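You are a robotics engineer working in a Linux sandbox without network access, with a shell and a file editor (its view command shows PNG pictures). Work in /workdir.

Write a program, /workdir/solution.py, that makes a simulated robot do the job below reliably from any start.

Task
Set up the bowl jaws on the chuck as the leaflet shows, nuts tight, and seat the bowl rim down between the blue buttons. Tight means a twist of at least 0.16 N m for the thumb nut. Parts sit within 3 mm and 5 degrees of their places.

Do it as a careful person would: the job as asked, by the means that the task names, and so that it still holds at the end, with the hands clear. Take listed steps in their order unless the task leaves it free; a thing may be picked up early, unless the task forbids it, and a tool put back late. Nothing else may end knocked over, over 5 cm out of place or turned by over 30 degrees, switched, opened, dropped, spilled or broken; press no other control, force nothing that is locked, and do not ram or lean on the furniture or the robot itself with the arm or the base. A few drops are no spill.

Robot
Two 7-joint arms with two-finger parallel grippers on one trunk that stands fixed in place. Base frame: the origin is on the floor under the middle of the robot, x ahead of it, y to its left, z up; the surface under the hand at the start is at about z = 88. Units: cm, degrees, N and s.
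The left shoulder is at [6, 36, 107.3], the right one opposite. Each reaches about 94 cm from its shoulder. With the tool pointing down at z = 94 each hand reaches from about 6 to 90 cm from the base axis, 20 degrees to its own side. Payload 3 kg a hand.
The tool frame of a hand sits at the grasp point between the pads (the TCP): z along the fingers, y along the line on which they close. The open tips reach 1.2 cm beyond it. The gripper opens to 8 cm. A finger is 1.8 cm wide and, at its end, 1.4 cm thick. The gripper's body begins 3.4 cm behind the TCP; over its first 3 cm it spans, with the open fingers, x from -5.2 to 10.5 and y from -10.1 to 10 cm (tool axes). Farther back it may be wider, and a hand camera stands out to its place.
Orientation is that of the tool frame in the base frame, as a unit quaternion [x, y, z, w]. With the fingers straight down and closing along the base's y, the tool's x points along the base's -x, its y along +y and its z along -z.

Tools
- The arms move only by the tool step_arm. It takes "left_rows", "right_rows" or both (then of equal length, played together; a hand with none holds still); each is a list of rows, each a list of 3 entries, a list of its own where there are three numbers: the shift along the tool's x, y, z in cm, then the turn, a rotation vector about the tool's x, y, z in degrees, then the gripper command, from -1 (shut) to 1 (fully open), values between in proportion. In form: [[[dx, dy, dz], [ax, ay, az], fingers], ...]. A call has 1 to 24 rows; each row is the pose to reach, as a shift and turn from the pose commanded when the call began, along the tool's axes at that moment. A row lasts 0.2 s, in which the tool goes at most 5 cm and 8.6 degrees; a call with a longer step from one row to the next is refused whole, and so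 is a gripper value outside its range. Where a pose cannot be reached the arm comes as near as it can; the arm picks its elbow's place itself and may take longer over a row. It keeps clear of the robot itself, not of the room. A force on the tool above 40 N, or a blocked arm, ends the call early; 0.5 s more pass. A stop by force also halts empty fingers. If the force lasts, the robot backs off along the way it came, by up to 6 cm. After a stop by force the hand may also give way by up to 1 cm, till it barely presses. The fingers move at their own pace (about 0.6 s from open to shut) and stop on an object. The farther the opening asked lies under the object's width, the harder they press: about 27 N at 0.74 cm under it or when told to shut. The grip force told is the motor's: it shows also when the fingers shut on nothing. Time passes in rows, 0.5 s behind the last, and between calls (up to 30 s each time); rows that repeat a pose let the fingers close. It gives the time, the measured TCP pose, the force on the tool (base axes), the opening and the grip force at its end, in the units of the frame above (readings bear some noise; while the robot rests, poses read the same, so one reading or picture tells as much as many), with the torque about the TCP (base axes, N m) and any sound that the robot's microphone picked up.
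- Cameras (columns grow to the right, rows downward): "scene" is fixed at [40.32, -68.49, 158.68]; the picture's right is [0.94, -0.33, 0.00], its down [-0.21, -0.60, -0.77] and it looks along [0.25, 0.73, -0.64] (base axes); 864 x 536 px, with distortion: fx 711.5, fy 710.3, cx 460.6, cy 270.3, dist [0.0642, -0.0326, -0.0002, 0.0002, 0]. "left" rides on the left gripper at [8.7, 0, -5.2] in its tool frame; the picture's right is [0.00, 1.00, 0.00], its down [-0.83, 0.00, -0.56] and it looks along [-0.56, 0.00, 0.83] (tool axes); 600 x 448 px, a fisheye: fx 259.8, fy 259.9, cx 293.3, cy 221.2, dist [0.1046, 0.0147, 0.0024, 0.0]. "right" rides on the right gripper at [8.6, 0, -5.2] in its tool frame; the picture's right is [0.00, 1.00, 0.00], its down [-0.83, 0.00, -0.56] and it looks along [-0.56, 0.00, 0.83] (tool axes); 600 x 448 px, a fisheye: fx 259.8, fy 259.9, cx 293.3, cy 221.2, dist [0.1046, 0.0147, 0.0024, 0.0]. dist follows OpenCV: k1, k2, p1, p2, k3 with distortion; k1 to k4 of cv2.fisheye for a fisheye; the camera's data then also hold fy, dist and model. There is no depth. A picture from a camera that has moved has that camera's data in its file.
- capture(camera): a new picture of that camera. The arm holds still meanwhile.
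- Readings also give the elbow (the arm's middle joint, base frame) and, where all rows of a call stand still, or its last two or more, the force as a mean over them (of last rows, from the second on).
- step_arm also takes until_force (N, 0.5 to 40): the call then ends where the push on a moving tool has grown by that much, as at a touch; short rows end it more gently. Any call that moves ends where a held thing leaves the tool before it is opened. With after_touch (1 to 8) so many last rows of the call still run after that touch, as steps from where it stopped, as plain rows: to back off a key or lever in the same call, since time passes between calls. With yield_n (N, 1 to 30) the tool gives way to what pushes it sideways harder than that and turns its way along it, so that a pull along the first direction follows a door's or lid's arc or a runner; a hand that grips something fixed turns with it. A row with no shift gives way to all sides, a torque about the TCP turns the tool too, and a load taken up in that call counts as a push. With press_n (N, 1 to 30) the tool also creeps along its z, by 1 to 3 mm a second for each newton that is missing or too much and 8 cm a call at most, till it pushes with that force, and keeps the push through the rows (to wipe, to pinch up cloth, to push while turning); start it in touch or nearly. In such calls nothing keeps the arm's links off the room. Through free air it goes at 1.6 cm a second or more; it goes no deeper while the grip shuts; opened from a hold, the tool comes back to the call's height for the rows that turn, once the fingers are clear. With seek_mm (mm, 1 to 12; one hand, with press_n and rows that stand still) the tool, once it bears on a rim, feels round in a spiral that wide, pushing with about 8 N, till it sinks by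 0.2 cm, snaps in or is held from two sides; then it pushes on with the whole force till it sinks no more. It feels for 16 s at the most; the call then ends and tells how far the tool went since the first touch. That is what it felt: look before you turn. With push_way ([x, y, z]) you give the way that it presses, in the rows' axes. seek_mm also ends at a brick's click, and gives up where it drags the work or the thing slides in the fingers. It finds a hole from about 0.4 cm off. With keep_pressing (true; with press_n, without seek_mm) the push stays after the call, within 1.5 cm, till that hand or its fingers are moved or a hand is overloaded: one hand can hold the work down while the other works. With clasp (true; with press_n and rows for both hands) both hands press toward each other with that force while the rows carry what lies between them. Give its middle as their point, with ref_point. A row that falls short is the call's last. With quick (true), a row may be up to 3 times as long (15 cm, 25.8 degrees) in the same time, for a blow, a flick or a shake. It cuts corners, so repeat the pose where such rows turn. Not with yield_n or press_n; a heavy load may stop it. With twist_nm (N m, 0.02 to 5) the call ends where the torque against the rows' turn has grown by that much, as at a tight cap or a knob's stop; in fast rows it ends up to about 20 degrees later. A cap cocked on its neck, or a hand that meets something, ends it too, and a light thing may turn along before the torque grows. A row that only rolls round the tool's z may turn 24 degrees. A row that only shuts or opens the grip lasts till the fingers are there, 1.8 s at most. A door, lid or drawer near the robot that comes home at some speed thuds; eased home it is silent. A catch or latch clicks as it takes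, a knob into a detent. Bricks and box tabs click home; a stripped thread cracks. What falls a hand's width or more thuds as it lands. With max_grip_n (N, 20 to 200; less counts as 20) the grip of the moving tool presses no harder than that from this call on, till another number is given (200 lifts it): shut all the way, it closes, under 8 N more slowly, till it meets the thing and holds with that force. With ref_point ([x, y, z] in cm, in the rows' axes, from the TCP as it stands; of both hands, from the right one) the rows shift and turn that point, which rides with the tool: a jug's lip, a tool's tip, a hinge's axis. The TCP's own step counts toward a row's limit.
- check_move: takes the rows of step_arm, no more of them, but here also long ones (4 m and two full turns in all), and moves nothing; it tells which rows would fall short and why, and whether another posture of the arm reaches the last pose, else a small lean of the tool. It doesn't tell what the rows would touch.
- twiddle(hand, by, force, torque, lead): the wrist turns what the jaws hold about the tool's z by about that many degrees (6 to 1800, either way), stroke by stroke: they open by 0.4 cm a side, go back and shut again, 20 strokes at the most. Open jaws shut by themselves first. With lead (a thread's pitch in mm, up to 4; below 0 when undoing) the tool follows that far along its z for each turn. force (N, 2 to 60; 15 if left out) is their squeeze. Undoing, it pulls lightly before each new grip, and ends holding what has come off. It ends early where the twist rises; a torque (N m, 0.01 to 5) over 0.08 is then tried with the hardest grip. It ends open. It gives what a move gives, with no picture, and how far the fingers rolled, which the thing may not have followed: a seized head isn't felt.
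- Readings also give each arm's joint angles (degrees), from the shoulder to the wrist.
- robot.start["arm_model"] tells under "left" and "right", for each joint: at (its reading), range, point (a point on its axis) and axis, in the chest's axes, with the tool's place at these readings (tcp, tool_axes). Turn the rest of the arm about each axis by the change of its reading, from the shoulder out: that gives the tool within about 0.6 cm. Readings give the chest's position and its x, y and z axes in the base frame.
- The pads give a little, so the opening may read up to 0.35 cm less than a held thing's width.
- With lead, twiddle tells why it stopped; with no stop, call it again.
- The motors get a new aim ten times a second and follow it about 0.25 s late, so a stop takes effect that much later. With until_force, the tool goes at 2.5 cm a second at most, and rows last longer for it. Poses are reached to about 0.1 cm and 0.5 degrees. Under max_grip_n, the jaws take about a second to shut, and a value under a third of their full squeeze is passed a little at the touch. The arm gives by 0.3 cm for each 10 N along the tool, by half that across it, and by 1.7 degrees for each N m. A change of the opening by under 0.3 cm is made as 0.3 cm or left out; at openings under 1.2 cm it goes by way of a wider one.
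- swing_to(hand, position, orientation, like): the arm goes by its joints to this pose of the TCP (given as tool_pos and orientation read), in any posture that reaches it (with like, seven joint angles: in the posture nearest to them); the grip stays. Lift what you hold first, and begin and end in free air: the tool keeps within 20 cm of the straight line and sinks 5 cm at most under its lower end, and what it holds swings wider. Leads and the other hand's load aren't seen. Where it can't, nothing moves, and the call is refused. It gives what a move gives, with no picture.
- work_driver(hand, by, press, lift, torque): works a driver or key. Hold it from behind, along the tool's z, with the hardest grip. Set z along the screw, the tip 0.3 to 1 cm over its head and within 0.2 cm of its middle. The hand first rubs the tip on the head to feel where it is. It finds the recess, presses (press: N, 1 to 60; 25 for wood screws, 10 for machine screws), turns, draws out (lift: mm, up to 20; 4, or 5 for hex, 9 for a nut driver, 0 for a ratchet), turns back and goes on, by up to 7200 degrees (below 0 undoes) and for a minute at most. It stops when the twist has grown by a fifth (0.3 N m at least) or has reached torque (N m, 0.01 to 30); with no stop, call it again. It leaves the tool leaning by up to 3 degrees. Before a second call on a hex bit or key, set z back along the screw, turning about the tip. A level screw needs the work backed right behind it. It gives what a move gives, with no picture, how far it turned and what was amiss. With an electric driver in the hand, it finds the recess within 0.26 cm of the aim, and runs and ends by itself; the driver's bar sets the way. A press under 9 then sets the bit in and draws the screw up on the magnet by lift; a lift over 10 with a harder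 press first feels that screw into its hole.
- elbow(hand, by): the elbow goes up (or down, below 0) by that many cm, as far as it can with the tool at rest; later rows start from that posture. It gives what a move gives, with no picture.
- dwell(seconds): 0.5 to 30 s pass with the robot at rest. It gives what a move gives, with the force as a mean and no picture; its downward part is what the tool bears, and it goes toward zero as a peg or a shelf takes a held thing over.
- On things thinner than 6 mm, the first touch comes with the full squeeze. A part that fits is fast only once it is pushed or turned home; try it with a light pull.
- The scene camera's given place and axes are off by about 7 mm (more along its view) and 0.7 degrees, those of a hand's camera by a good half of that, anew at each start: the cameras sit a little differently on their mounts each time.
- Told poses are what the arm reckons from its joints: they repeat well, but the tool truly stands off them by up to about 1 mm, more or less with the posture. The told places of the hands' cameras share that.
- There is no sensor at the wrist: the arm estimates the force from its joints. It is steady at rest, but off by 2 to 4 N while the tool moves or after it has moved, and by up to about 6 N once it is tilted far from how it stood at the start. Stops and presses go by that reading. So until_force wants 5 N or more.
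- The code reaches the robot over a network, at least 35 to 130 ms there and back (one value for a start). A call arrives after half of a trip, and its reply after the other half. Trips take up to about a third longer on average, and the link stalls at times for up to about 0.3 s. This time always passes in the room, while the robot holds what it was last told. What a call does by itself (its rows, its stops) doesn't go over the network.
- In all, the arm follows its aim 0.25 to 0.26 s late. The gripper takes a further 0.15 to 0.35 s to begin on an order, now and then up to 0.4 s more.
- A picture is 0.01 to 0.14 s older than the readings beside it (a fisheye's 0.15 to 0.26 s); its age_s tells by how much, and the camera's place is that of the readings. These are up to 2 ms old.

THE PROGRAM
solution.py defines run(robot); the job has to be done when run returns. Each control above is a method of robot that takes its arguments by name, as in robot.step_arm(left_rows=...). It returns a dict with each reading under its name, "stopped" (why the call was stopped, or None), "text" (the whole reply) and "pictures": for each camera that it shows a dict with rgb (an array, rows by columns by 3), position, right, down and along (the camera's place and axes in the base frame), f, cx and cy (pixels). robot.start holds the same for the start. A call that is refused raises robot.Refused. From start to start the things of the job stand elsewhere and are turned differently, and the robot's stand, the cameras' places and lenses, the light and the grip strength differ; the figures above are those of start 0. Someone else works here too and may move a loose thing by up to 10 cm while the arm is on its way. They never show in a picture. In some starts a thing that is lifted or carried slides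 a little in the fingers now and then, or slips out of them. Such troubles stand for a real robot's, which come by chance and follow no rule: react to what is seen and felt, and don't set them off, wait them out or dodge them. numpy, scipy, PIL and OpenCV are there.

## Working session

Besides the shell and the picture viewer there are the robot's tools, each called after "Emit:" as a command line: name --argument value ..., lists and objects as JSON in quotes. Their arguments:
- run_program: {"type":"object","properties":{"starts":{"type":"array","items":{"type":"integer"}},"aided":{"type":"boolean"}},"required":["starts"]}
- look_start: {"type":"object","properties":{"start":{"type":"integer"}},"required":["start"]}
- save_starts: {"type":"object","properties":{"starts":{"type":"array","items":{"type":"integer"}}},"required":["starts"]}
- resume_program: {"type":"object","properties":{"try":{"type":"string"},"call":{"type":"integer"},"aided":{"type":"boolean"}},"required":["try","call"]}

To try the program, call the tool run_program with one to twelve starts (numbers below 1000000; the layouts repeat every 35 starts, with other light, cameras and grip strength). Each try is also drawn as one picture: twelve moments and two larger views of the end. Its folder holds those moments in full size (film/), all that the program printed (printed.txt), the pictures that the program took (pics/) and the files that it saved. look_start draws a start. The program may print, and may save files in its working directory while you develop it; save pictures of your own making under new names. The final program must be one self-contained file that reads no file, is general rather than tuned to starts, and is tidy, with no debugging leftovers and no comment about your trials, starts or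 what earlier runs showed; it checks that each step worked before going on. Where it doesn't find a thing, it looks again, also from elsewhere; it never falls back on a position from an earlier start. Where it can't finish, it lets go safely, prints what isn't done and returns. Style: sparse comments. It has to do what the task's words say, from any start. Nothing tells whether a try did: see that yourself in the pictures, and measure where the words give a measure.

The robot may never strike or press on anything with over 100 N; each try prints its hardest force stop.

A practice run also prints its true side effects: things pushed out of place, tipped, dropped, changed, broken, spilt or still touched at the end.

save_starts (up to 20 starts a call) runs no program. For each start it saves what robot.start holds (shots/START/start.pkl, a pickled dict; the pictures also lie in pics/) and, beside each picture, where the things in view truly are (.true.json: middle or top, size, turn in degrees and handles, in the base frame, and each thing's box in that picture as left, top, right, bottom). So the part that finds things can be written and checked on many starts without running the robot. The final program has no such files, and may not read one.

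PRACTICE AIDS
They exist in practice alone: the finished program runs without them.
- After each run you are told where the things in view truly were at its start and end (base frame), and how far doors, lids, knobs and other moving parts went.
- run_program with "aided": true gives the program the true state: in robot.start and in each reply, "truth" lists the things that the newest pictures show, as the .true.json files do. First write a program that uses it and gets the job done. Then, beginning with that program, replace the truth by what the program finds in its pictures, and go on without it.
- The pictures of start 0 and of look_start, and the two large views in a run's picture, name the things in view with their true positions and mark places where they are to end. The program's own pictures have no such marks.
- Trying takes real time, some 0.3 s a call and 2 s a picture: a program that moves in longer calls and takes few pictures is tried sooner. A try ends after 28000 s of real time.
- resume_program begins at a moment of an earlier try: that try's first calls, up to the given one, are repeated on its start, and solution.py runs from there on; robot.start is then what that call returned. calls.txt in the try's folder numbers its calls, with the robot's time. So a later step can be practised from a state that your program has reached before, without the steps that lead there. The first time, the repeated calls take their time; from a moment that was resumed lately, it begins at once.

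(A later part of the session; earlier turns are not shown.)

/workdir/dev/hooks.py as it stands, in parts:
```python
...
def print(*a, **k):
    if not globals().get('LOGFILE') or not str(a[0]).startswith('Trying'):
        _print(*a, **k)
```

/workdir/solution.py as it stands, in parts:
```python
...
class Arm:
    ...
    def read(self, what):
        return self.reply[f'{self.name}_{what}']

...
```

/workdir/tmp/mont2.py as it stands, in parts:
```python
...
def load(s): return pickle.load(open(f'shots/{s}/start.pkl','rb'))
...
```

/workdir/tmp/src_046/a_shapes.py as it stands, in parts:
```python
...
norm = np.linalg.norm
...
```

Emit:
run_program --starts '[197,198,199,200,201,202,203,204,205,206,207,219]'

```text
start 197: the program ran to its end; ended at 1340 s after 656 calls; force stops 0; side effects: none; picture: runs/046_start197/film.png
truly, at the start (base frame, cm): flat jaw middle [63.3, 35.8, 89.0], turned -104.0 degrees; flat jaw middle [61.4, 20.7, 89.0], turned -87.0 degrees; flat jaw middle [83.9, 36.3, 89.0], turned -81.0 degrees; flat jaw middle [80.2, 21.6, 89.0], turned -88.0 degrees; jaw button middle [57.7, -8.1, 90.0], turned 175.0 degrees; jaw button middle [57.3, -12.9, 90.0], turned 175.0 degrees; jaw button middle [56.9, -17.7, 90.0], turned 175.0 degrees; jaw button middle [56.6, -22.5, 90.0], turned 175.0 degrees; jaw button middle [62.5, -8.5, 90.0], turned 175.0 degrees; jaw button middle [62.1, -13.3, 90.0], turned 175.0 degrees; jaw button middle [61.7, -18.1, 90.0], turned 175.0 degrees; jaw button middle [61.3, -22.9, 90.0], turned 175.0 degrees; upturned cherry bowl middle [75.4, -20.3, 91.6], turned -170.0 degrees; thumb nut middle [62.3, -36.4, 88.6], turned -170.0 degrees; thumb nut middle [67.6, -33.1, 88.6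], turned 171.0 degrees; thumb nut middle [71.5, -41.4, 88.6], turned 95.0 degrees
truly, at the end (base frame, cm): flat jaw middle [70.6, -6.3, 97.9], turned -90.0 degrees; flat jaw middle [76.9, 0.0, 97.9], turned 0.0 degrees; flat jaw middle [64.3, 0.0, 97.9], turned -180.0 degrees; flat jaw middle [70.6, 6.3, 97.9], turned 90.0 degrees; jaw button middle [62.6, -3.3, 98.2], turned -145.0 degrees; jaw button middle [62.7, 3.3, 98.2], turned -145.0 degrees; jaw button middle [67.3, 8.0, 98.2], turned -144.0 degrees; jaw button middle [67.3, -8.0, 98.2], turned 180.0 degrees; jaw button middle [73.9, -8.0, 98.2], turned 142.0 degrees; jaw button middle [78.5, -3.3, 98.2], turned -81.0 degrees; upturned cherry bowl middle [70.7, 0.0, 101.3], turned -156.0 degrees
Jaws, nuts, buttons and bowl are in place.

start 198: the program ran to its end; ended at 1468 s after 727 calls; force stops 0; side effects: none; picture: runs/046_start198/film.png
truly, at the start (base frame, cm): flat jaw middle [63.6, 31.1, 89.0], turned -92.0 degrees; flat jaw middle [61.6, 15.9, 89.0], turned -104.0 degrees; flat jaw middle [84.4, 32.2, 89.0], turned -92.0 degrees; flat jaw middle [89.7, 12.6, 89.0], turned -92.0 degrees; jaw button middle [58.4, -13.1, 90.0], turned -176.0 degrees; jaw button middle [58.8, -17.9, 90.0], turned -176.0 degrees; jaw button middle [59.1, -22.7, 90.0], turned -176.0 degrees; jaw button middle [59.4, -27.5, 90.0], turned -176.0 degrees; jaw button middle [63.2, -12.8, 90.0], turned -176.0 degrees; jaw button middle [63.5, -17.5, 90.0], turned -176.0 degrees; jaw button middle [63.9, -22.3, 90.0], turned -176.0 degrees; jaw button middle [64.2, -27.1, 90.0], turned -176.0 degrees; upturned cherry bowl middle [76.5, -20.9, 91.6], turned -176.0 degrees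; thumb nut middle [62.5, -41.6, 88.6], turned 86.0 degrees; thumb nut middle [76.4, -36.0, 88.6], turned -174.0 degrees; thumb nut middle [87.7, -42.9, 88.6], turned -45.0 degrees
truly, at the end (base frame, cm): flat jaw middle [70.6, -11.3, 97.9], turned -90.0 degrees; flat jaw middle [76.9, -5.0, 97.9], turned -1.0 degrees; flat jaw middle [70.6, 1.3, 97.9], turned 89.0 degrees; flat jaw middle [64.3, -5.0, 97.9], turned 180.0 degrees; jaw button middle [73.9, -12.9, 98.2], turned -52.0 degrees; jaw button middle [62.7, -1.7, 98.2], turned -170.0 degrees; jaw button middle [67.4, 3.0, 98.2], turned -128.0 degrees; jaw button middle [74.0, 2.9, 98.2], turned -71.0 degrees; jaw button middle [67.4, -13.0, 98.2], turned 170.0 degrees; jaw button middle [62.6, -8.3, 98.2], turned -149.0 degrees; jaw button middle [78.5, -8.3, 98.2], turned 165.0 degrees; jaw button middle [78.6, -1.7, 98.2], turned -31.0 degrees; upturned cherry bowl middle [70.7, -4.9, 101.3], turned 154.0 degrees; thumb nut middle [74.9, -5.0, 99.5], turned -92.0 degrees; thumb nut middle [70.6, -9.3, 99.5], turned -30.0 degrees; thumb nut middle [66.3, -5.0, 99.5], turned 130.0 degrees
Jaws, nuts, buttons and bowl are in place.

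start 199: the program ran to its end; ended at 1359 s after 663 calls; force stops 0; side effects: none; picture: runs/046_start199/film.png
truly, at the start (base frame, cm): flat jaw middle [63.5, 35.5, 89.0], turned -105.0 degrees; flat jaw middle [63.2, 17.9, 89.0], turned -105.0 degrees; flat jaw middle [91.5, 35.8, 89.0], turned -76.0 degrees; flat jaw middle [82.1, 21.4, 89.0], turned -88.0 degrees; jaw button middle [59.1, -12.8, 90.0], turned 177.0 degrees; jaw button middle [58.8, -17.6, 90.0], turned 177.0 degrees; jaw button middle [58.6, -22.4, 90.0], turned 177.0 degrees; jaw button middle [58.3, -27.2, 90.0], turned 177.0 degrees; jaw button middle [63.9, -13.1, 90.0], turned 177.0 degrees; jaw button middle [63.6, -17.9, 90.0], turned 177.0 degrees; jaw button middle [63.4, -22.7, 90.0], turned 177.0 degrees; jaw button middle [63.1, -27.5, 90.0], turned 177.0 degrees; upturned cherry bowl middle [76.3, -17.9, 91.6], turned -176.0 degrees; thumb nut middle [67.7, -35.4, 88.6], turned 171.0 degrees; thumb nut middle [63.0, -39.1, 88.6], turned -159.0 degrees; thumb nut middle [83.5, -32.1, 88.6], turned -156.0 degrees
truly, at the end (base frame, cm): flat jaw middle [70.7, -6.3, 97.9], turned -89.0 degrees; flat jaw middle [76.9, 0.1, 97.9], turned 0.0 degrees; flat jaw middle [64.3, 0.0, 97.9], turned 180.0 degrees; flat jaw middle [70.6, 6.3, 97.9], turned 89.0 degrees; jaw button middle [62.6, -3.3, 98.2], turned 171.0 degrees; jaw button middle [62.6, 3.3, 98.2], turned -144.0 degrees; jaw button middle [67.3, 8.0, 98.2], turned -153.0 degrees; jaw button middle [67.3, -7.9, 98.2], turned -179.0 degrees; jaw button middle [73.9, -7.9, 98.2], turned 145.0 degrees; jaw button middle [78.5, -3.2, 98.2], turned -70.0 degrees; upturned cherry bowl middle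 [70.6, 0.1, 101.3], turned -172.0 degrees
Jaws, nuts, buttons and bowl are in place.

start 200: the program ran to its end; ended at 1507 s after 719 calls; force stops 0; side effects: none; picture: runs/046_start200/film.png
truly, at the start (base frame, cm): flat jaw middle [63.6, 39.9, 89.0], turned -99.0 degrees; flat jaw middle [64.1, 21.3, 89.0], turned 88.0 degrees; flat jaw middle [85.3, 40.5, 89.0], turned -98.0 degrees; flat jaw middle [87.4, 27.2, 89.0], turned -90.0 degrees; jaw button middle [59.8, -8.4, 90.0], turned 178.0 degrees; jaw button middle [59.6, -13.2, 90.0], turned 178.0 degrees; jaw button middle [59.4, -17.9, 90.0], turned 178.0 degrees; jaw button middle [59.2, -22.7, 90.0], turned 178.0 degrees; jaw button middle [64.6, -8.6, 90.0], turned 178.0 degrees; jaw button middle [64.4, -13.4, 90.0], turned 178.0 degrees; jaw button middle [64.2, -18.2, 90.0], turned 178.0 degrees; jaw button middle [64.0, -23.0, 90.0], turned 178.0 degrees; upturned cherry bowl middle [77.5, -19.5, 91.6], turned -176.0 degrees; thumb nut middle [60.8, -28.3, 88.6], turned -16.0 degrees; thumb nut middle [70.4, -34.7, 88.6], turned -164.0 degrees; thumb nut middle [77.8, -33.4, 88.6], turned -164.0 degrees
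truly, at the end (base frame, cm): flat jaw middle [76.9, 5.0, 97.9], turned 1.0 degrees; flat jaw middle [70.6, 11.2, 97.9], turned 90.0 degrees; flat jaw middle [70.6, -1.4, 97.9], turned -90.0 degrees; flat jaw middle [64.3, 4.9, 97.9], turned -180.0 degrees; jaw button middle [62.7, 1.7, 98.2], turned 175.0 degrees; jaw button middle [62.6, 8.2, 98.2], turned -144.0 degrees; jaw button middle [67.3, 12.9, 98.2], turned -148.0 degrees; jaw button middle [67.3, -3.0, 98.2], turned -150.0 degrees; jaw button middle [73.9, -3.0, 98.2], turned 148.0 degrees; jaw button middle [78.6, 1.7, 98.2], turned -163.0 degrees; upturned cherry bowl middle [70.5, 5.0, 101.3], turned -69.0 degrees
Trying again: a jaw slipped out of the fingers.
Trying again: a nut slipped out of the fingers.
Trying again: a nut slipped out of the fingers.
Trying again: a nut is not where it was.
Trying again: a nut slipped out of the fingers.
Jaws, nuts, buttons and bowl are in place.

start 201: the program ran to its end; ended at 1275 s after 625 calls; force stops 1, the hardest at 40 N; side effects: none; picture: runs/046_start201/film.png
truly, at the start (base frame, cm): flat jaw middle [61.6, 40.7, 89.0], turned -94.0 degrees; flat jaw middle [62.9, 22.7, 89.0], turned -114.0 degrees; flat jaw middle [89.2, 39.5, 89.0], turned -98.0 degrees; flat jaw middle [83.4, 23.9, 89.0], turned -105.0 degrees; jaw button middle [57.1, -13.3, 90.0], turned 174.0 degrees; jaw button middle [56.6, -18.1, 90.0], turned 174.0 degrees; jaw button middle [56.0, -22.9, 90.0], turned 174.0 degrees; jaw button middle [55.5, -27.7, 90.0], turned 174.0 degrees; jaw button middle [61.8, -13.9, 90.0], turned 174.0 degrees; jaw button middle [61.3, -18.6, 90.0], turned 174.0 degrees; jaw button middle [60.8, -23.4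, 90.0], turned 174.0 degrees; jaw button middle [60.3, -28.2, 90.0], turned 174.0 degrees; upturned cherry bowl middle [76.0, -16.2, 91.6], turned -172.0 degrees; thumb nut middle [62.3, -35.0, 88.6], turned -165.0 degrees; thumb nut middle [69.5, -35.1, 88.6], turned 175.0 degrees; thumb nut middle [67.2, -29.6, 88.6], turned 143.0 degrees
truly, at the end (base frame, cm): flat jaw middle [76.9, 5.0, 97.9], turned 0.0 degrees; flat jaw middle [70.6, 11.3, 97.9], turned 90.0 degrees; flat jaw middle [64.3, 5.0, 97.9], turned 180.0 degrees; flat jaw middle [70.6, -1.4, 97.9], turned -90.0 degrees; jaw button middle [62.6, 1.7, 98.2], turned 178.0 degrees; jaw button middle [62.6, 8.3, 98.2], turned -158.0 degrees; jaw button middle [67.3, 12.9, 98.2], turned -152.0 degrees; jaw button middle [67.3, -3.0, 98.2], turned 177.0 degrees; jaw button middle [73.9, -3.0, 98.2], turned -156.0 degrees; jaw button middle [78.5, 1.7, 98.2], turned -157.0 degrees; jaw button middle [78.5, 8.2, 98.2], turned -168.0 degrees; upturned cherry bowl middle [70.6, 5.0, 101.3], turned -164.0 degrees
Jaws, nuts, buttons and bowl are in place.

start 202: the program ran to its end; ended at 1451 s after 725 calls; force stops 0; side effects: none; picture: runs/046_start202/film.png
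truly, at the start (base frame, cm): flat jaw middle [61.0, 50.3, 89.0], turned -95.0 degrees; flat jaw middle [62.7, 30.8, 89.0], turned -100.0 degrees; flat jaw middle [83.0, 51.2, 89.0], turned -100.0 degrees; flat jaw middle [87.8, 35.3, 89.0], turned -95.0 degrees; jaw button middle [57.0, -2.1, 90.0], turned 176.0 degrees; jaw button middle [56.7, -6.9, 90.0], turned 176.0 degrees; jaw button middle [56.4, -11.7, 90.0], turned 176.0 degrees; jaw button middle [56.1, -16.5, 90.0], turned 176.0 degrees; jaw button middle [61.8, -2.4, 90.0], turned 176.0 degrees; jaw button middle [61.5, -7.2, 90.0], turned 176.0 degrees; jaw button middle [61.2, -12.0, 90.0], turned 176.0 degrees; jaw button middle [60.9, -16.8, 90.0], turned 176.0 degrees; upturned cherry bowl middle [73.4, -8.9, 91.6], turned 179.0 degrees; thumb nut middle [65.1, -26.0, 88.6], turned 157.0 degrees; thumb nut middle [71.3, -24.0, 88.6], turned 158.0 degrees; thumb nut middle [79.3, -25.5, 88.6], turned -24.0 degrees
truly, at the end (base frame, cm): flat jaw middle [76.9, 15.0, 97.9], turned 0.0 degrees; flat jaw middle [70.6, 21.3, 97.9], turned 90.0 degrees; flat jaw middle [70.7, 8.7, 97.9], turned -90.0 degrees; flat jaw middle [64.3, 15.0, 97.9], turned -180.0 degrees; jaw button middle [62.7, 11.7, 98.2], turned -132.0 degrees; jaw button middle [62.6, 18.3, 98.2], turned -156.0 degrees; jaw button middle [67.4, 22.9, 98.2], turned -151.0 degrees; jaw button middle [73.9, 23.0, 98.2], turned -124.0 degrees; jaw button middle [67.3, 7.1, 98.2], turned 106.0 degrees; jaw button middle [73.9, 7.1, 98.2], turned -171.0 degrees; jaw button middle [78.6, 11.7, 98.2], turned 174.0 degrees; jaw button middle [78.6, 18.3, 98.2], turned -110.0 degrees; upturned cherry bowl middle [70.7, 15.0, 101.3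], turned -165.0 degrees
truly, parts that move: top far drawer unit drawer slides from 0 (shut) to 445 (open) mm: 0 at the start, 0 to 0 on the way, 0 at the end
Jaws, nuts, buttons and bowl are in place.

start 203: the program ran to its end; ended at 1399 s after 685 calls; force stops 0; side effects: none; picture: runs/046_start203/film.png
truly, at the start (base frame, cm): flat jaw middle [64.2, 34.5, 89.0], turned -88.0 degrees; flat jaw middle [63.6, 16.5, 89.0], turned -74.0 degrees; flat jaw middle [89.1, 37.4, 89.0], turned -85.0 degrees; flat jaw middle [83.4, 21.6, 89.0], turned -88.0 degrees; jaw button middle [56.6, -14.3, 90.0], turned 171.0 degrees; jaw button middle [55.9, -19.0, 90.0], turned 171.0 degrees; jaw button middle [55.2, -23.8, 90.0], turned 171.0 degrees; jaw button middle [54.5, -28.5, 90.0], turned 171.0 degrees; jaw button middle [61.3, -15.0, 90.0], turned 171.0 degrees; jaw button middle [60.6, -19.7, 90.0], turned 171.0 degrees; jaw button middle [59.9, -24.5, 90.0], turned 171.0 degrees; jaw button middle [59.2, -29.2, 90.0], turned 171.0 degrees; upturned cherry bowl middle [74.1, -18.4, 91.6], turned -79.0 degrees; thumb nut middle [54.7, -36.1, 88.6], turned -171.0 degrees; thumb nut middle [65.1, -40.1, 88.6], turned 159.0 degrees; thumb nut middle [67.4, -31.7, 88.6], turned 63.0 degrees
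truly, at the end (base frame, cm): flat jaw middle [70.6, -6.3, 97.9], turned -89.0 degrees; flat jaw middle [76.9, -0.1, 97.9], turned -1.0 degrees; flat jaw middle [64.3, 0.0, 97.9], turned 180.0 degrees; flat jaw middle [70.6, 6.3, 97.9], turned 89.0 degrees; jaw button middle [62.6, -3.3, 98.2], turned 176.0 degrees; jaw button middle [62.7, 3.3, 98.2], turned -149.0 degrees; jaw button middle [67.3, 8.0, 98.2], turned -158.0 degrees; jaw button middle [67.4, -8.0, 98.2], turned 171.0 degrees; jaw button middle [73.9, -8.0, 98.2], turned 138.0 degrees; jaw button middle [78.5, -3.4, 98.2], turned -75.0 degrees; jaw button middle [78.6, 3.2, 98.2], turned -174.0 degrees; upturned cherry bowl middle [70.7, -0.1, 101.3], turned -64.0 degrees; thumb nut middle [74.9, 0.0, 99.5], turned -6.0 degrees; thumb nut middle [66.3, 0.0, 99.5], turned 44.0 degrees; thumb nut middle [70.6, 4.3, 99.5], turned 35.0 degrees; button board middle [57.9, -21.8, 88.7], turned -98.0 degrees
Trying again: a nut slipped out of the fingers.
Trying again: a nut is not where it was.
Jaws, nuts, buttons and bowl are in place.

start 204: the program ran to its end; ended at 1489 s after 738 calls; force stops 0; side effects: none; picture: runs/046_start204/film.png
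truly, at the start (base frame, cm): flat jaw middle [62.0, 39.8, 89.0], turned -91.0 degrees; flat jaw middle [61.2, 24.4, 89.0], turned -99.0 degrees; flat jaw middle [80.4, 40.4, 89.0], turned -79.0 degrees; flat jaw middle [85.5, 25.2, 89.0], turned -81.0 degrees; jaw button middle [60.4, -6.0, 90.0], turned 173.0 degrees; jaw button middle [59.8, -10.7, 90.0], turned 173.0 degrees; jaw button middle [59.2, -15.5, 90.0], turned 173.0 degrees; jaw button middle [58.6, -20.2, 90.0], turned 173.0 degrees; jaw button middle [65.2, -6.6, 90.0], turned 173.0 degrees; jaw button middle [64.6, -11.3, 90.0], turned 173.0 degrees; jaw button middle [64.0, -16.1, 90.0], turned 173.0 degrees; jaw button middle [63.4, -20.8, 90.0], turned 173.0 degrees; upturned cherry bowl middle [77.1, -16.7, 91.6], turned -178.0 degrees; thumb nut middle [61.7, -30.9, 88.6], turned 42.0 degrees; thumb nut middle [73.6, -29.1, 88.6], turned 158.0 degrees; thumb nut middle [91.8, -30.7, 88.6], turned 74.0 degrees
truly, at the end (base frame, cm): flat jaw middle [76.9, 4.9, 97.9], turned -1.0 degrees; flat jaw middle [70.6, 11.3, 97.9], turned 90.0 degrees; flat jaw middle [70.6, -1.3, 97.9], turned -90.0 degrees; flat jaw middle [64.3, 4.9, 97.9], turned -180.0 degrees; jaw button middle [62.7, 1.7, 98.2], turned -88.0 degrees; jaw button middle [62.7, 8.2, 98.2], turned -153.0 degrees; jaw button middle [67.3, 12.9, 98.2], turned -162.0 degrees; jaw button middle [73.8, 12.9, 98.2], turned -121.0 degrees; jaw button middle [67.3, -2.9, 98.2], turned -148.0 degrees; jaw button middle [73.9, -3.0, 98.2], turned 172.0 degrees; jaw button middle [78.5, 1.6, 98.2], turned 143.0 degrees; jaw button middle [78.6, 8.2, 98.2], turned 171.0 degrees; upturned cherry bowl middle [70.6, 5.0, 101.3], turned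 -92.0 degrees
Trying again: a jaw slipped out of the fingers.
Trying again: a jaw slipped out of the fingers.
Trying again: a nut slipped out of the fingers.
Trying again: a bowl slipped out of the fingers.
Jaws, nuts, buttons and bowl are in place.

start 205: the program ran to its end; ended at 1411 s after 693 calls; force stops 0; side effects: none; picture: runs/046_start205/film.png
truly, at the start (base frame, cm): flat jaw middle [63.5, 51.6, 89.0], turned -84.0 degrees; flat jaw middle [62.7, 32.7, 89.0], turned -180.0 degrees; flat jaw middle [84.7, 49.6, 89.0], turned -88.0 degrees; flat jaw middle [82.4, 35.7, 89.0], turned -87.0 degrees; jaw button middle [54.6, 2.9, 90.0], turned -169.0 degrees; jaw button middle [55.6, -1.8, 90.0], turned -169.0 degrees; jaw button middle [56.5, -6.5, 90.0], turned -169.0 degrees; jaw button middle [57.5, -11.3, 90.0], turned -169.0 degrees; jaw button middle [59.3, 3.8, 90.0], turned -169.0 degrees; jaw button middle [60.3, -0.9, 90.0], turned -169.0 degrees; jaw button middle [61.2, -5.6, 90.0], turned -169.0 degrees; jaw button middle [62.2, -10.3, 90.0], turned -169.0 degrees; upturned cherry bowl middle [77.5, -2.5, 91.6], turned 171.0 degrees; thumb nut middle [68.1, -21.0, 88.6], turned -154.0 degrees; thumb nut middle [75.6, -17.6, 88.6], turned -144.0 degrees; thumb nut middle [76.6, -24.7, 88.6], turned 48.0 degrees
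truly, at the end (base frame, cm): flat jaw middle [76.9, 15.0, 97.9], turned 0.0 degrees; flat jaw middle [70.6, 21.3, 97.9], turned 90.0 degrees; flat jaw middle [64.3, 15.0, 97.9], turned 180.0 degrees; flat jaw middle [70.6, 8.6, 97.9], turned -90.0 degrees; jaw button middle [62.6, 18.3, 98.2], turned 158.0 degrees; jaw button middle [73.8, 7.0, 98.2], turned -127.0 degrees; jaw button middle [78.5, 11.7, 98.2], turned -142.0 degrees; jaw button middle [78.5, 18.3, 98.2], turned -122.0 degrees; jaw button middle [62.6, 11.7, 98.2], turned -113.0 degrees; jaw button middle [67.3, 6.9, 98.2], turned 90.0 degrees; jaw button middle [67.3, 22.9, 98.2], turned -126.0 degrees; jaw button middle [73.9, 22.9, 98.2], turned -119.0 degrees; upturned cherry bowl middle [70.6, 15.0, 101.3], turned 174.0 degrees
Trying again: a jaw is not where it was.
Jaws, nuts, buttons and bowl are in place.

start 206: the program ran to its end; ended at 1393 s after 706 calls; force stops 0; side effects: none; picture: runs/046_start206/film.png
truly, at the start (base frame, cm): flat jaw middle [63.1, 40.8, 89.0], turned -89.0 degrees; flat jaw middle [62.2, 20.2, 89.0], turned -62.0 degrees; flat jaw middle [83.6, 41.9, 89.0], turned -116.0 degrees; flat jaw middle [88.0, 26.4, 89.0], turned -87.0 degrees; jaw button middle [56.8, -10.3, 90.0], turned -165.0 degrees; jaw button middle [58.1, -15.0, 90.0], turned -165.0 degrees; jaw button middle [59.4, -19.6, 90.0], turned -165.0 degrees; jaw button middle [60.6, -24.2, 90.0], turned -165.0 degrees; jaw button middle [61.5, -9.1, 90.0], turned -165.0 degrees; jaw button middle [62.7, -13.7, 90.0], turned -165.0 degrees; jaw button middle [64.0, -18.3, 90.0], turned -165.0 degrees; jaw button middle [64.7, -26.9, 88.9], turned -166.0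 degrees; upturned cherry bowl middle [77.1, -19.0, 91.6], turned 180.0 degrees; thumb nut middle [63.9, -31.5, 88.6], turned -170.0 degrees; thumb nut middle [68.0, -36.4, 88.6], turned 159.0 degrees; thumb nut middle [69.3, -30.9, 88.6], turned 125.0 degrees
truly, at the end (base frame, cm): flat jaw middle [70.6, 11.3, 97.9], turned 90.0 degrees; flat jaw middle [76.9, 5.0, 97.9], turned 0.0 degrees; flat jaw middle [70.6, -1.4, 97.9], turned -90.0 degrees; flat jaw middle [64.3, 5.0, 97.9], turned -180.0 degrees; jaw button middle [73.9, -3.0, 98.2], turned -144.0 degrees; jaw button middle [62.7, 8.3, 98.2], turned -146.0 degrees; jaw button middle [78.5, 8.3, 98.2], turned -117.0 degrees; jaw button middle [73.8, 12.9, 98.2], turned -144.0 degrees; jaw button middle [67.3, -3.0, 98.2], turned -171.0 degrees; jaw button middle [62.7, 1.7, 98.2], turned -156.0 degrees; jaw button middle [78.5, 1.7, 98.2], turned -156.0 degrees; jaw button middle [67.3, 12.9, 98.2], turned -48.0 degrees; upturned cherry bowl middle [70.6, 4.9, 101.3], turned 177.0 degrees
Jaws, nuts, buttons and bowl are in place.

start 207: the program ran to its end; ended at 1290 s after 639 calls; force stops 0; side effects: none; picture: runs/046_start207/film.png
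truly, at the start (base frame, cm): flat jaw middle [63.0, 45.7, 89.0], turned -92.0 degrees; flat jaw middle [61.4, 33.4, 89.0], turned -89.0 degrees; flat jaw middle [81.4, 44.5, 89.0], turned -80.0 degrees; flat jaw middle [85.5, 30.6, 89.0], turned -85.0 degrees; jaw button middle [55.2, -3.1, 90.0], turned 178.0 degrees; jaw button middle [55.0, -7.9, 90.0], turned 178.0 degrees; jaw button middle [54.8, -12.7, 90.0], turned 178.0 degrees; jaw button middle [54.6, -17.5, 90.0], turned 178.0 degrees; jaw button middle [60.0, -3.3, 90.0], turned 178.0 degrees; jaw button middle [59.8, -8.1, 90.0], turned 178.0 degrees; jaw button middle [59.6, -12.9, 90.0], turned 178.0 degrees; jaw button middle [59.4, -17.7, 90.0], turned 178.0 degrees; upturned cherry bowl middle [73.3, -8.7, 91.6], turned -164.0 degrees; thumb nut middle [64.4, -29.4, 88.6], turned 160.0 degrees; thumb nut middle [81.2, -21.6, 88.6], turned 160.0 degrees; thumb nut middle [79.5, -30.8, 88.6], turned -144.0 degrees
truly, at the end (base frame, cm): flat jaw middle [70.6, 16.3, 97.9], turned 90.0 degrees; flat jaw middle [76.9, 10.0, 97.9], turned 0.0 degrees; flat jaw middle [70.6, 3.6, 97.9], turned -90.0 degrees; flat jaw middle [64.3, 10.0, 97.9], turned -180.0 degrees; jaw button middle [62.6, 6.7, 98.2], turned 155.0 degrees; jaw button middle [62.6, 13.3, 98.2], turned -160.0 degrees; jaw button middle [67.3, 17.9, 98.2], turned -155.0 degrees; jaw button middle [67.3, 2.0, 98.2], turned 174.0 degrees; jaw button middle [73.9, 2.0, 98.2], turned -159.0 degrees; jaw button middle [78.5, 6.7, 98.2], turned -170.0 degrees; upturned cherry bowl middle [70.7, 10.0, 101.3], turned -179.0 degrees
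Jaws, nuts, buttons and bowl are in place.

start 219: the program ran to its end; ended at 1315 s after 649 calls; force stops 0; side effects: none; picture: runs/046_start219/film.png
truly, at the start (base frame, cm): flat jaw middle [63.9, 39.3, 89.0], turned -87.0 degrees; flat jaw middle [62.5, 19.4, 89.0], turned -96.0 degrees; flat jaw middle [86.3, 40.2, 89.0], turned -101.0 degrees; flat jaw middle [83.8, 23.1, 89.0], turned -84.0 degrees; jaw button middle [58.7, -7.6, 90.0], turned 166.0 degrees; jaw button middle [57.6, -12.2, 90.0], turned 166.0 degrees; jaw button middle [56.5, -16.9, 90.0], turned 166.0 degrees; jaw button middle [53.9, -25.0, 88.9], turned 168.0 degrees; jaw button middle [63.4, -8.7, 90.0], turned 166.0 degrees; jaw button middle [62.3, -13.4, 90.0], turned 166.0 degrees; jaw button middle [61.1, -18.0, 90.0], turned 166.0 degrees; jaw button middle [60.0, -22.7, 90.0], turned 166.0 degrees; upturned cherry bowl middle [75.7, -18.5, 91.6], turned 176.0 degrees; thumb nut middle [68.1, -31.6, 88.6], turned -46.0 degrees; thumb nut middle [70.2, -36.3, 88.6], turned 175.0 degrees; thumb nut middle [77.1, -36.4, 88.6], turned -164.0 degrees
truly, at the end (base frame, cm): flat jaw middle [70.6, 11.3, 97.9], turned 90.0 degrees; flat jaw middle [76.9, 5.0, 97.9], turned 0.0 degrees; flat jaw middle [64.3, 5.0, 97.9], turned 180.0 degrees; flat jaw middle [70.5, -1.3, 97.9], turned -90.0 degrees; jaw button middle [62.6, 1.8, 98.2], turned 165.0 degrees; jaw button middle [62.7, 8.3, 98.2], turned -145.0 degrees; jaw button middle [67.3, 13.0, 98.2], turned -159.0 degrees; jaw button middle [73.9, 13.0, 98.2], turned -174.0 degrees; jaw button middle [67.2, -2.9, 98.2], turned -146.0 degrees; jaw button middle [73.8, -3.0, 98.2], turned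 -153.0 degrees; jaw button middle [78.5, 1.8, 98.2], turned -174.0 degrees; jaw button middle [78.6, 8.3, 98.2], turned -144.0 degrees; upturned cherry bowl middle [70.6, 5.1, 101.3], turned -76.0 degrees
Jaws, nuts, buttons and bowl are in place.
```

```bash
cd /workdir && ls runs/046_start201/pics | tail -5; ls runs/046_start201; ls runs/046_start201/pics | grep -c true; grep -n -i 'stop\|limit' runs/046_start201/calls.txt | head -5 | cut -c1-200; ls runs/046_start201/film | tail -4
```

```text
676_right.png
680_left.json
680_left.png
682_left.json
682_left.png
calls.txt
film
film.png
pics
printed.txt
solution.py
0
08_775s.png
09_908s.png
10_1118s.png
11_1275s.png
```

```bash
cd /workdir && cat > tmp/ver.py <<'EOF'
import json,glob,sys,cv2,numpy as np
rows=[]
def crop(f):
    im=cv2.imread(f[:-5]+'.png'); h=cv2.cvtColor(im,cv2.COLOR_BGR2HSV)
    m=(h[...,0]>95)&(h[...,0]<125)&(h[...,1]>110)&(h[...,2]>35); m=cv2.morphologyEx(np.uint8(m),cv2.MORPH_OPEN,np.ones((7,7)))
    y,x=np.nonzero(m); return cv2.resize(im[0:400,70:530],(250,217),interpolation=cv2.INTER_AREA)
tiles=[]
for d in sorted(glob.glob(f'/workdir/runs/{sys.argv[1]}_*')):
    fs=sorted(glob.glob(d+'/pics/*.json')); P=[np.array(json.load(open(f))['position']) for f in fs]
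    prev=[i for i in range(len(fs)-2) if np.linalg.norm(P[i]-P[-1])<1.5][-1]
    for i in (prev,-2,-1):
        t=crop(fs[i]); cv2.putText(t,d[-3:],(3,15),0,.55,(0,255,255),2); tiles.append(t)
cv2.imwrite('/workdir/tmp/z.png',np.vstack([np.hstack(tiles[i:i+6]) for i in range(0,len(tiles),6)]))
EOF
python tmp/ver.py 046
```

```text
(no output)
```

View /workdir/tmp/z.png

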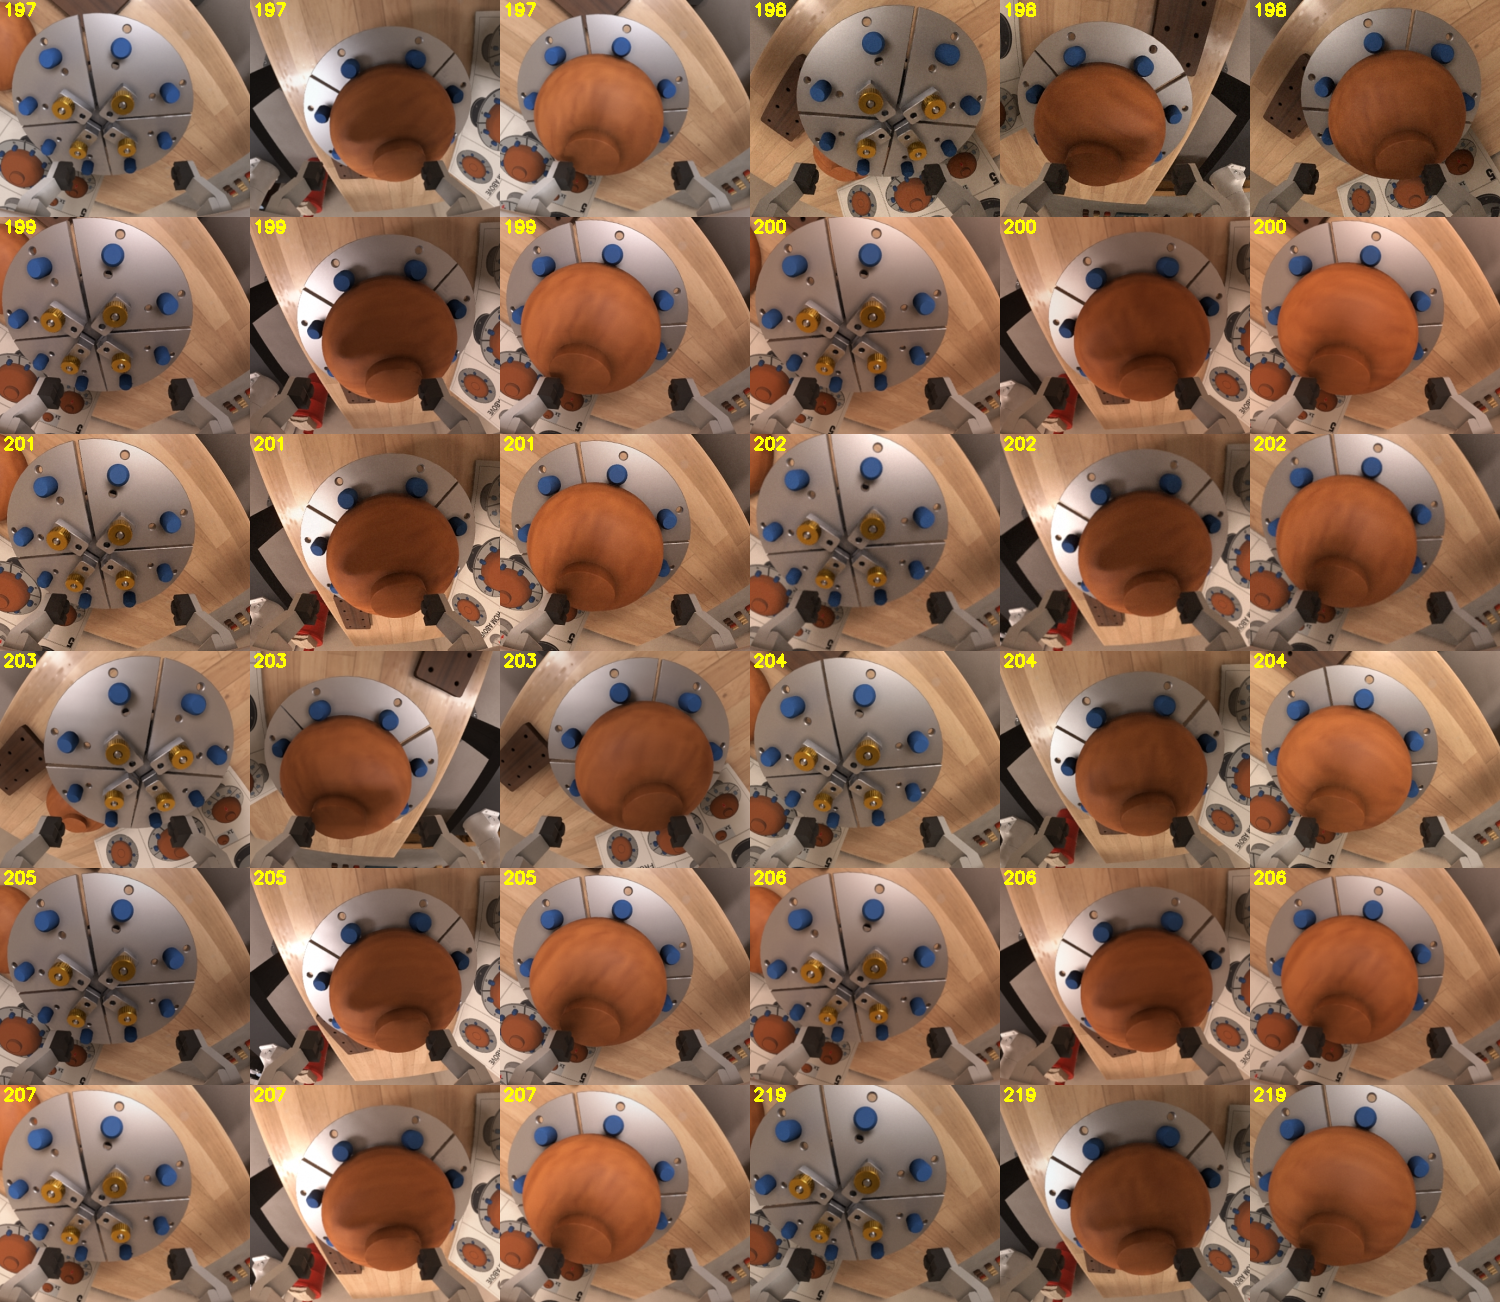

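```bash
cd /workdir && python - <<'EOF'
import glob
T=[]
for f in glob.glob('runs/04[1-5]*/log.txt'):
    last=[]
    for l in open(f):
        w=l.split()
        if w[:1]==['stroke']: last.append(abs(float(w[3])))
        elif w[:2]==['sits','nut'] and last: T.append(max(last[-3:])); last=[]
print(len(T),min(T),max(T))
EOF
cmp solution.py runs/046_start197/solution.py && cmp solution.py tmp/final_046.py && echo same; grep -nE '#' solution.py | cut -c1-130; grep -nE 'truth|pickle|open\(|json|time\.sleep' solution.py
python - <<'EOF'
import ast,re
s=open('/workdir/solution.py').read(); t=ast.parse(s)
names=[n.name for n in ast.walk(t) if isinstance(n,(ast.FunctionDef,ast.ClassDef))]+[x.id for n in t.body if isinstance(n,ast.Assign) for g in n.targets for x in ast.walk(g) if isinstance(x,ast.Name)]
print('unused:',[n for n in names if len(re.findall(r'\b'+n+r'\b',s))<2])
EOF
```

```text
40 0.04 0.37
same
66:# Shapes. An edge sample is a point, its tangent and the direction from which it can be seen.
196:# Vision
430:# Arms
563:# The bench: what is where
723:# Planning: where a hand fits
1028:        if bowl.p[2] > SLIDE:  # askew on the chuck, or in the way there: it goes back to the table first
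1054:# The job
1058:# The fit's freedom (shift, tip, spin) and the limits (aside, above, lean) for a thing in its place.
1073:    # Moving
1136:    # Looking
1201:        swing = 0 if held.kind == 'button' else 14  # a button's outline does not show its tilt
1241:    # Handling
1338:                return arm.pose[2] - pose[2] < 1.5  # with its rim between the buttons it drops home when let go
1425:    # The steps
unused: []
```

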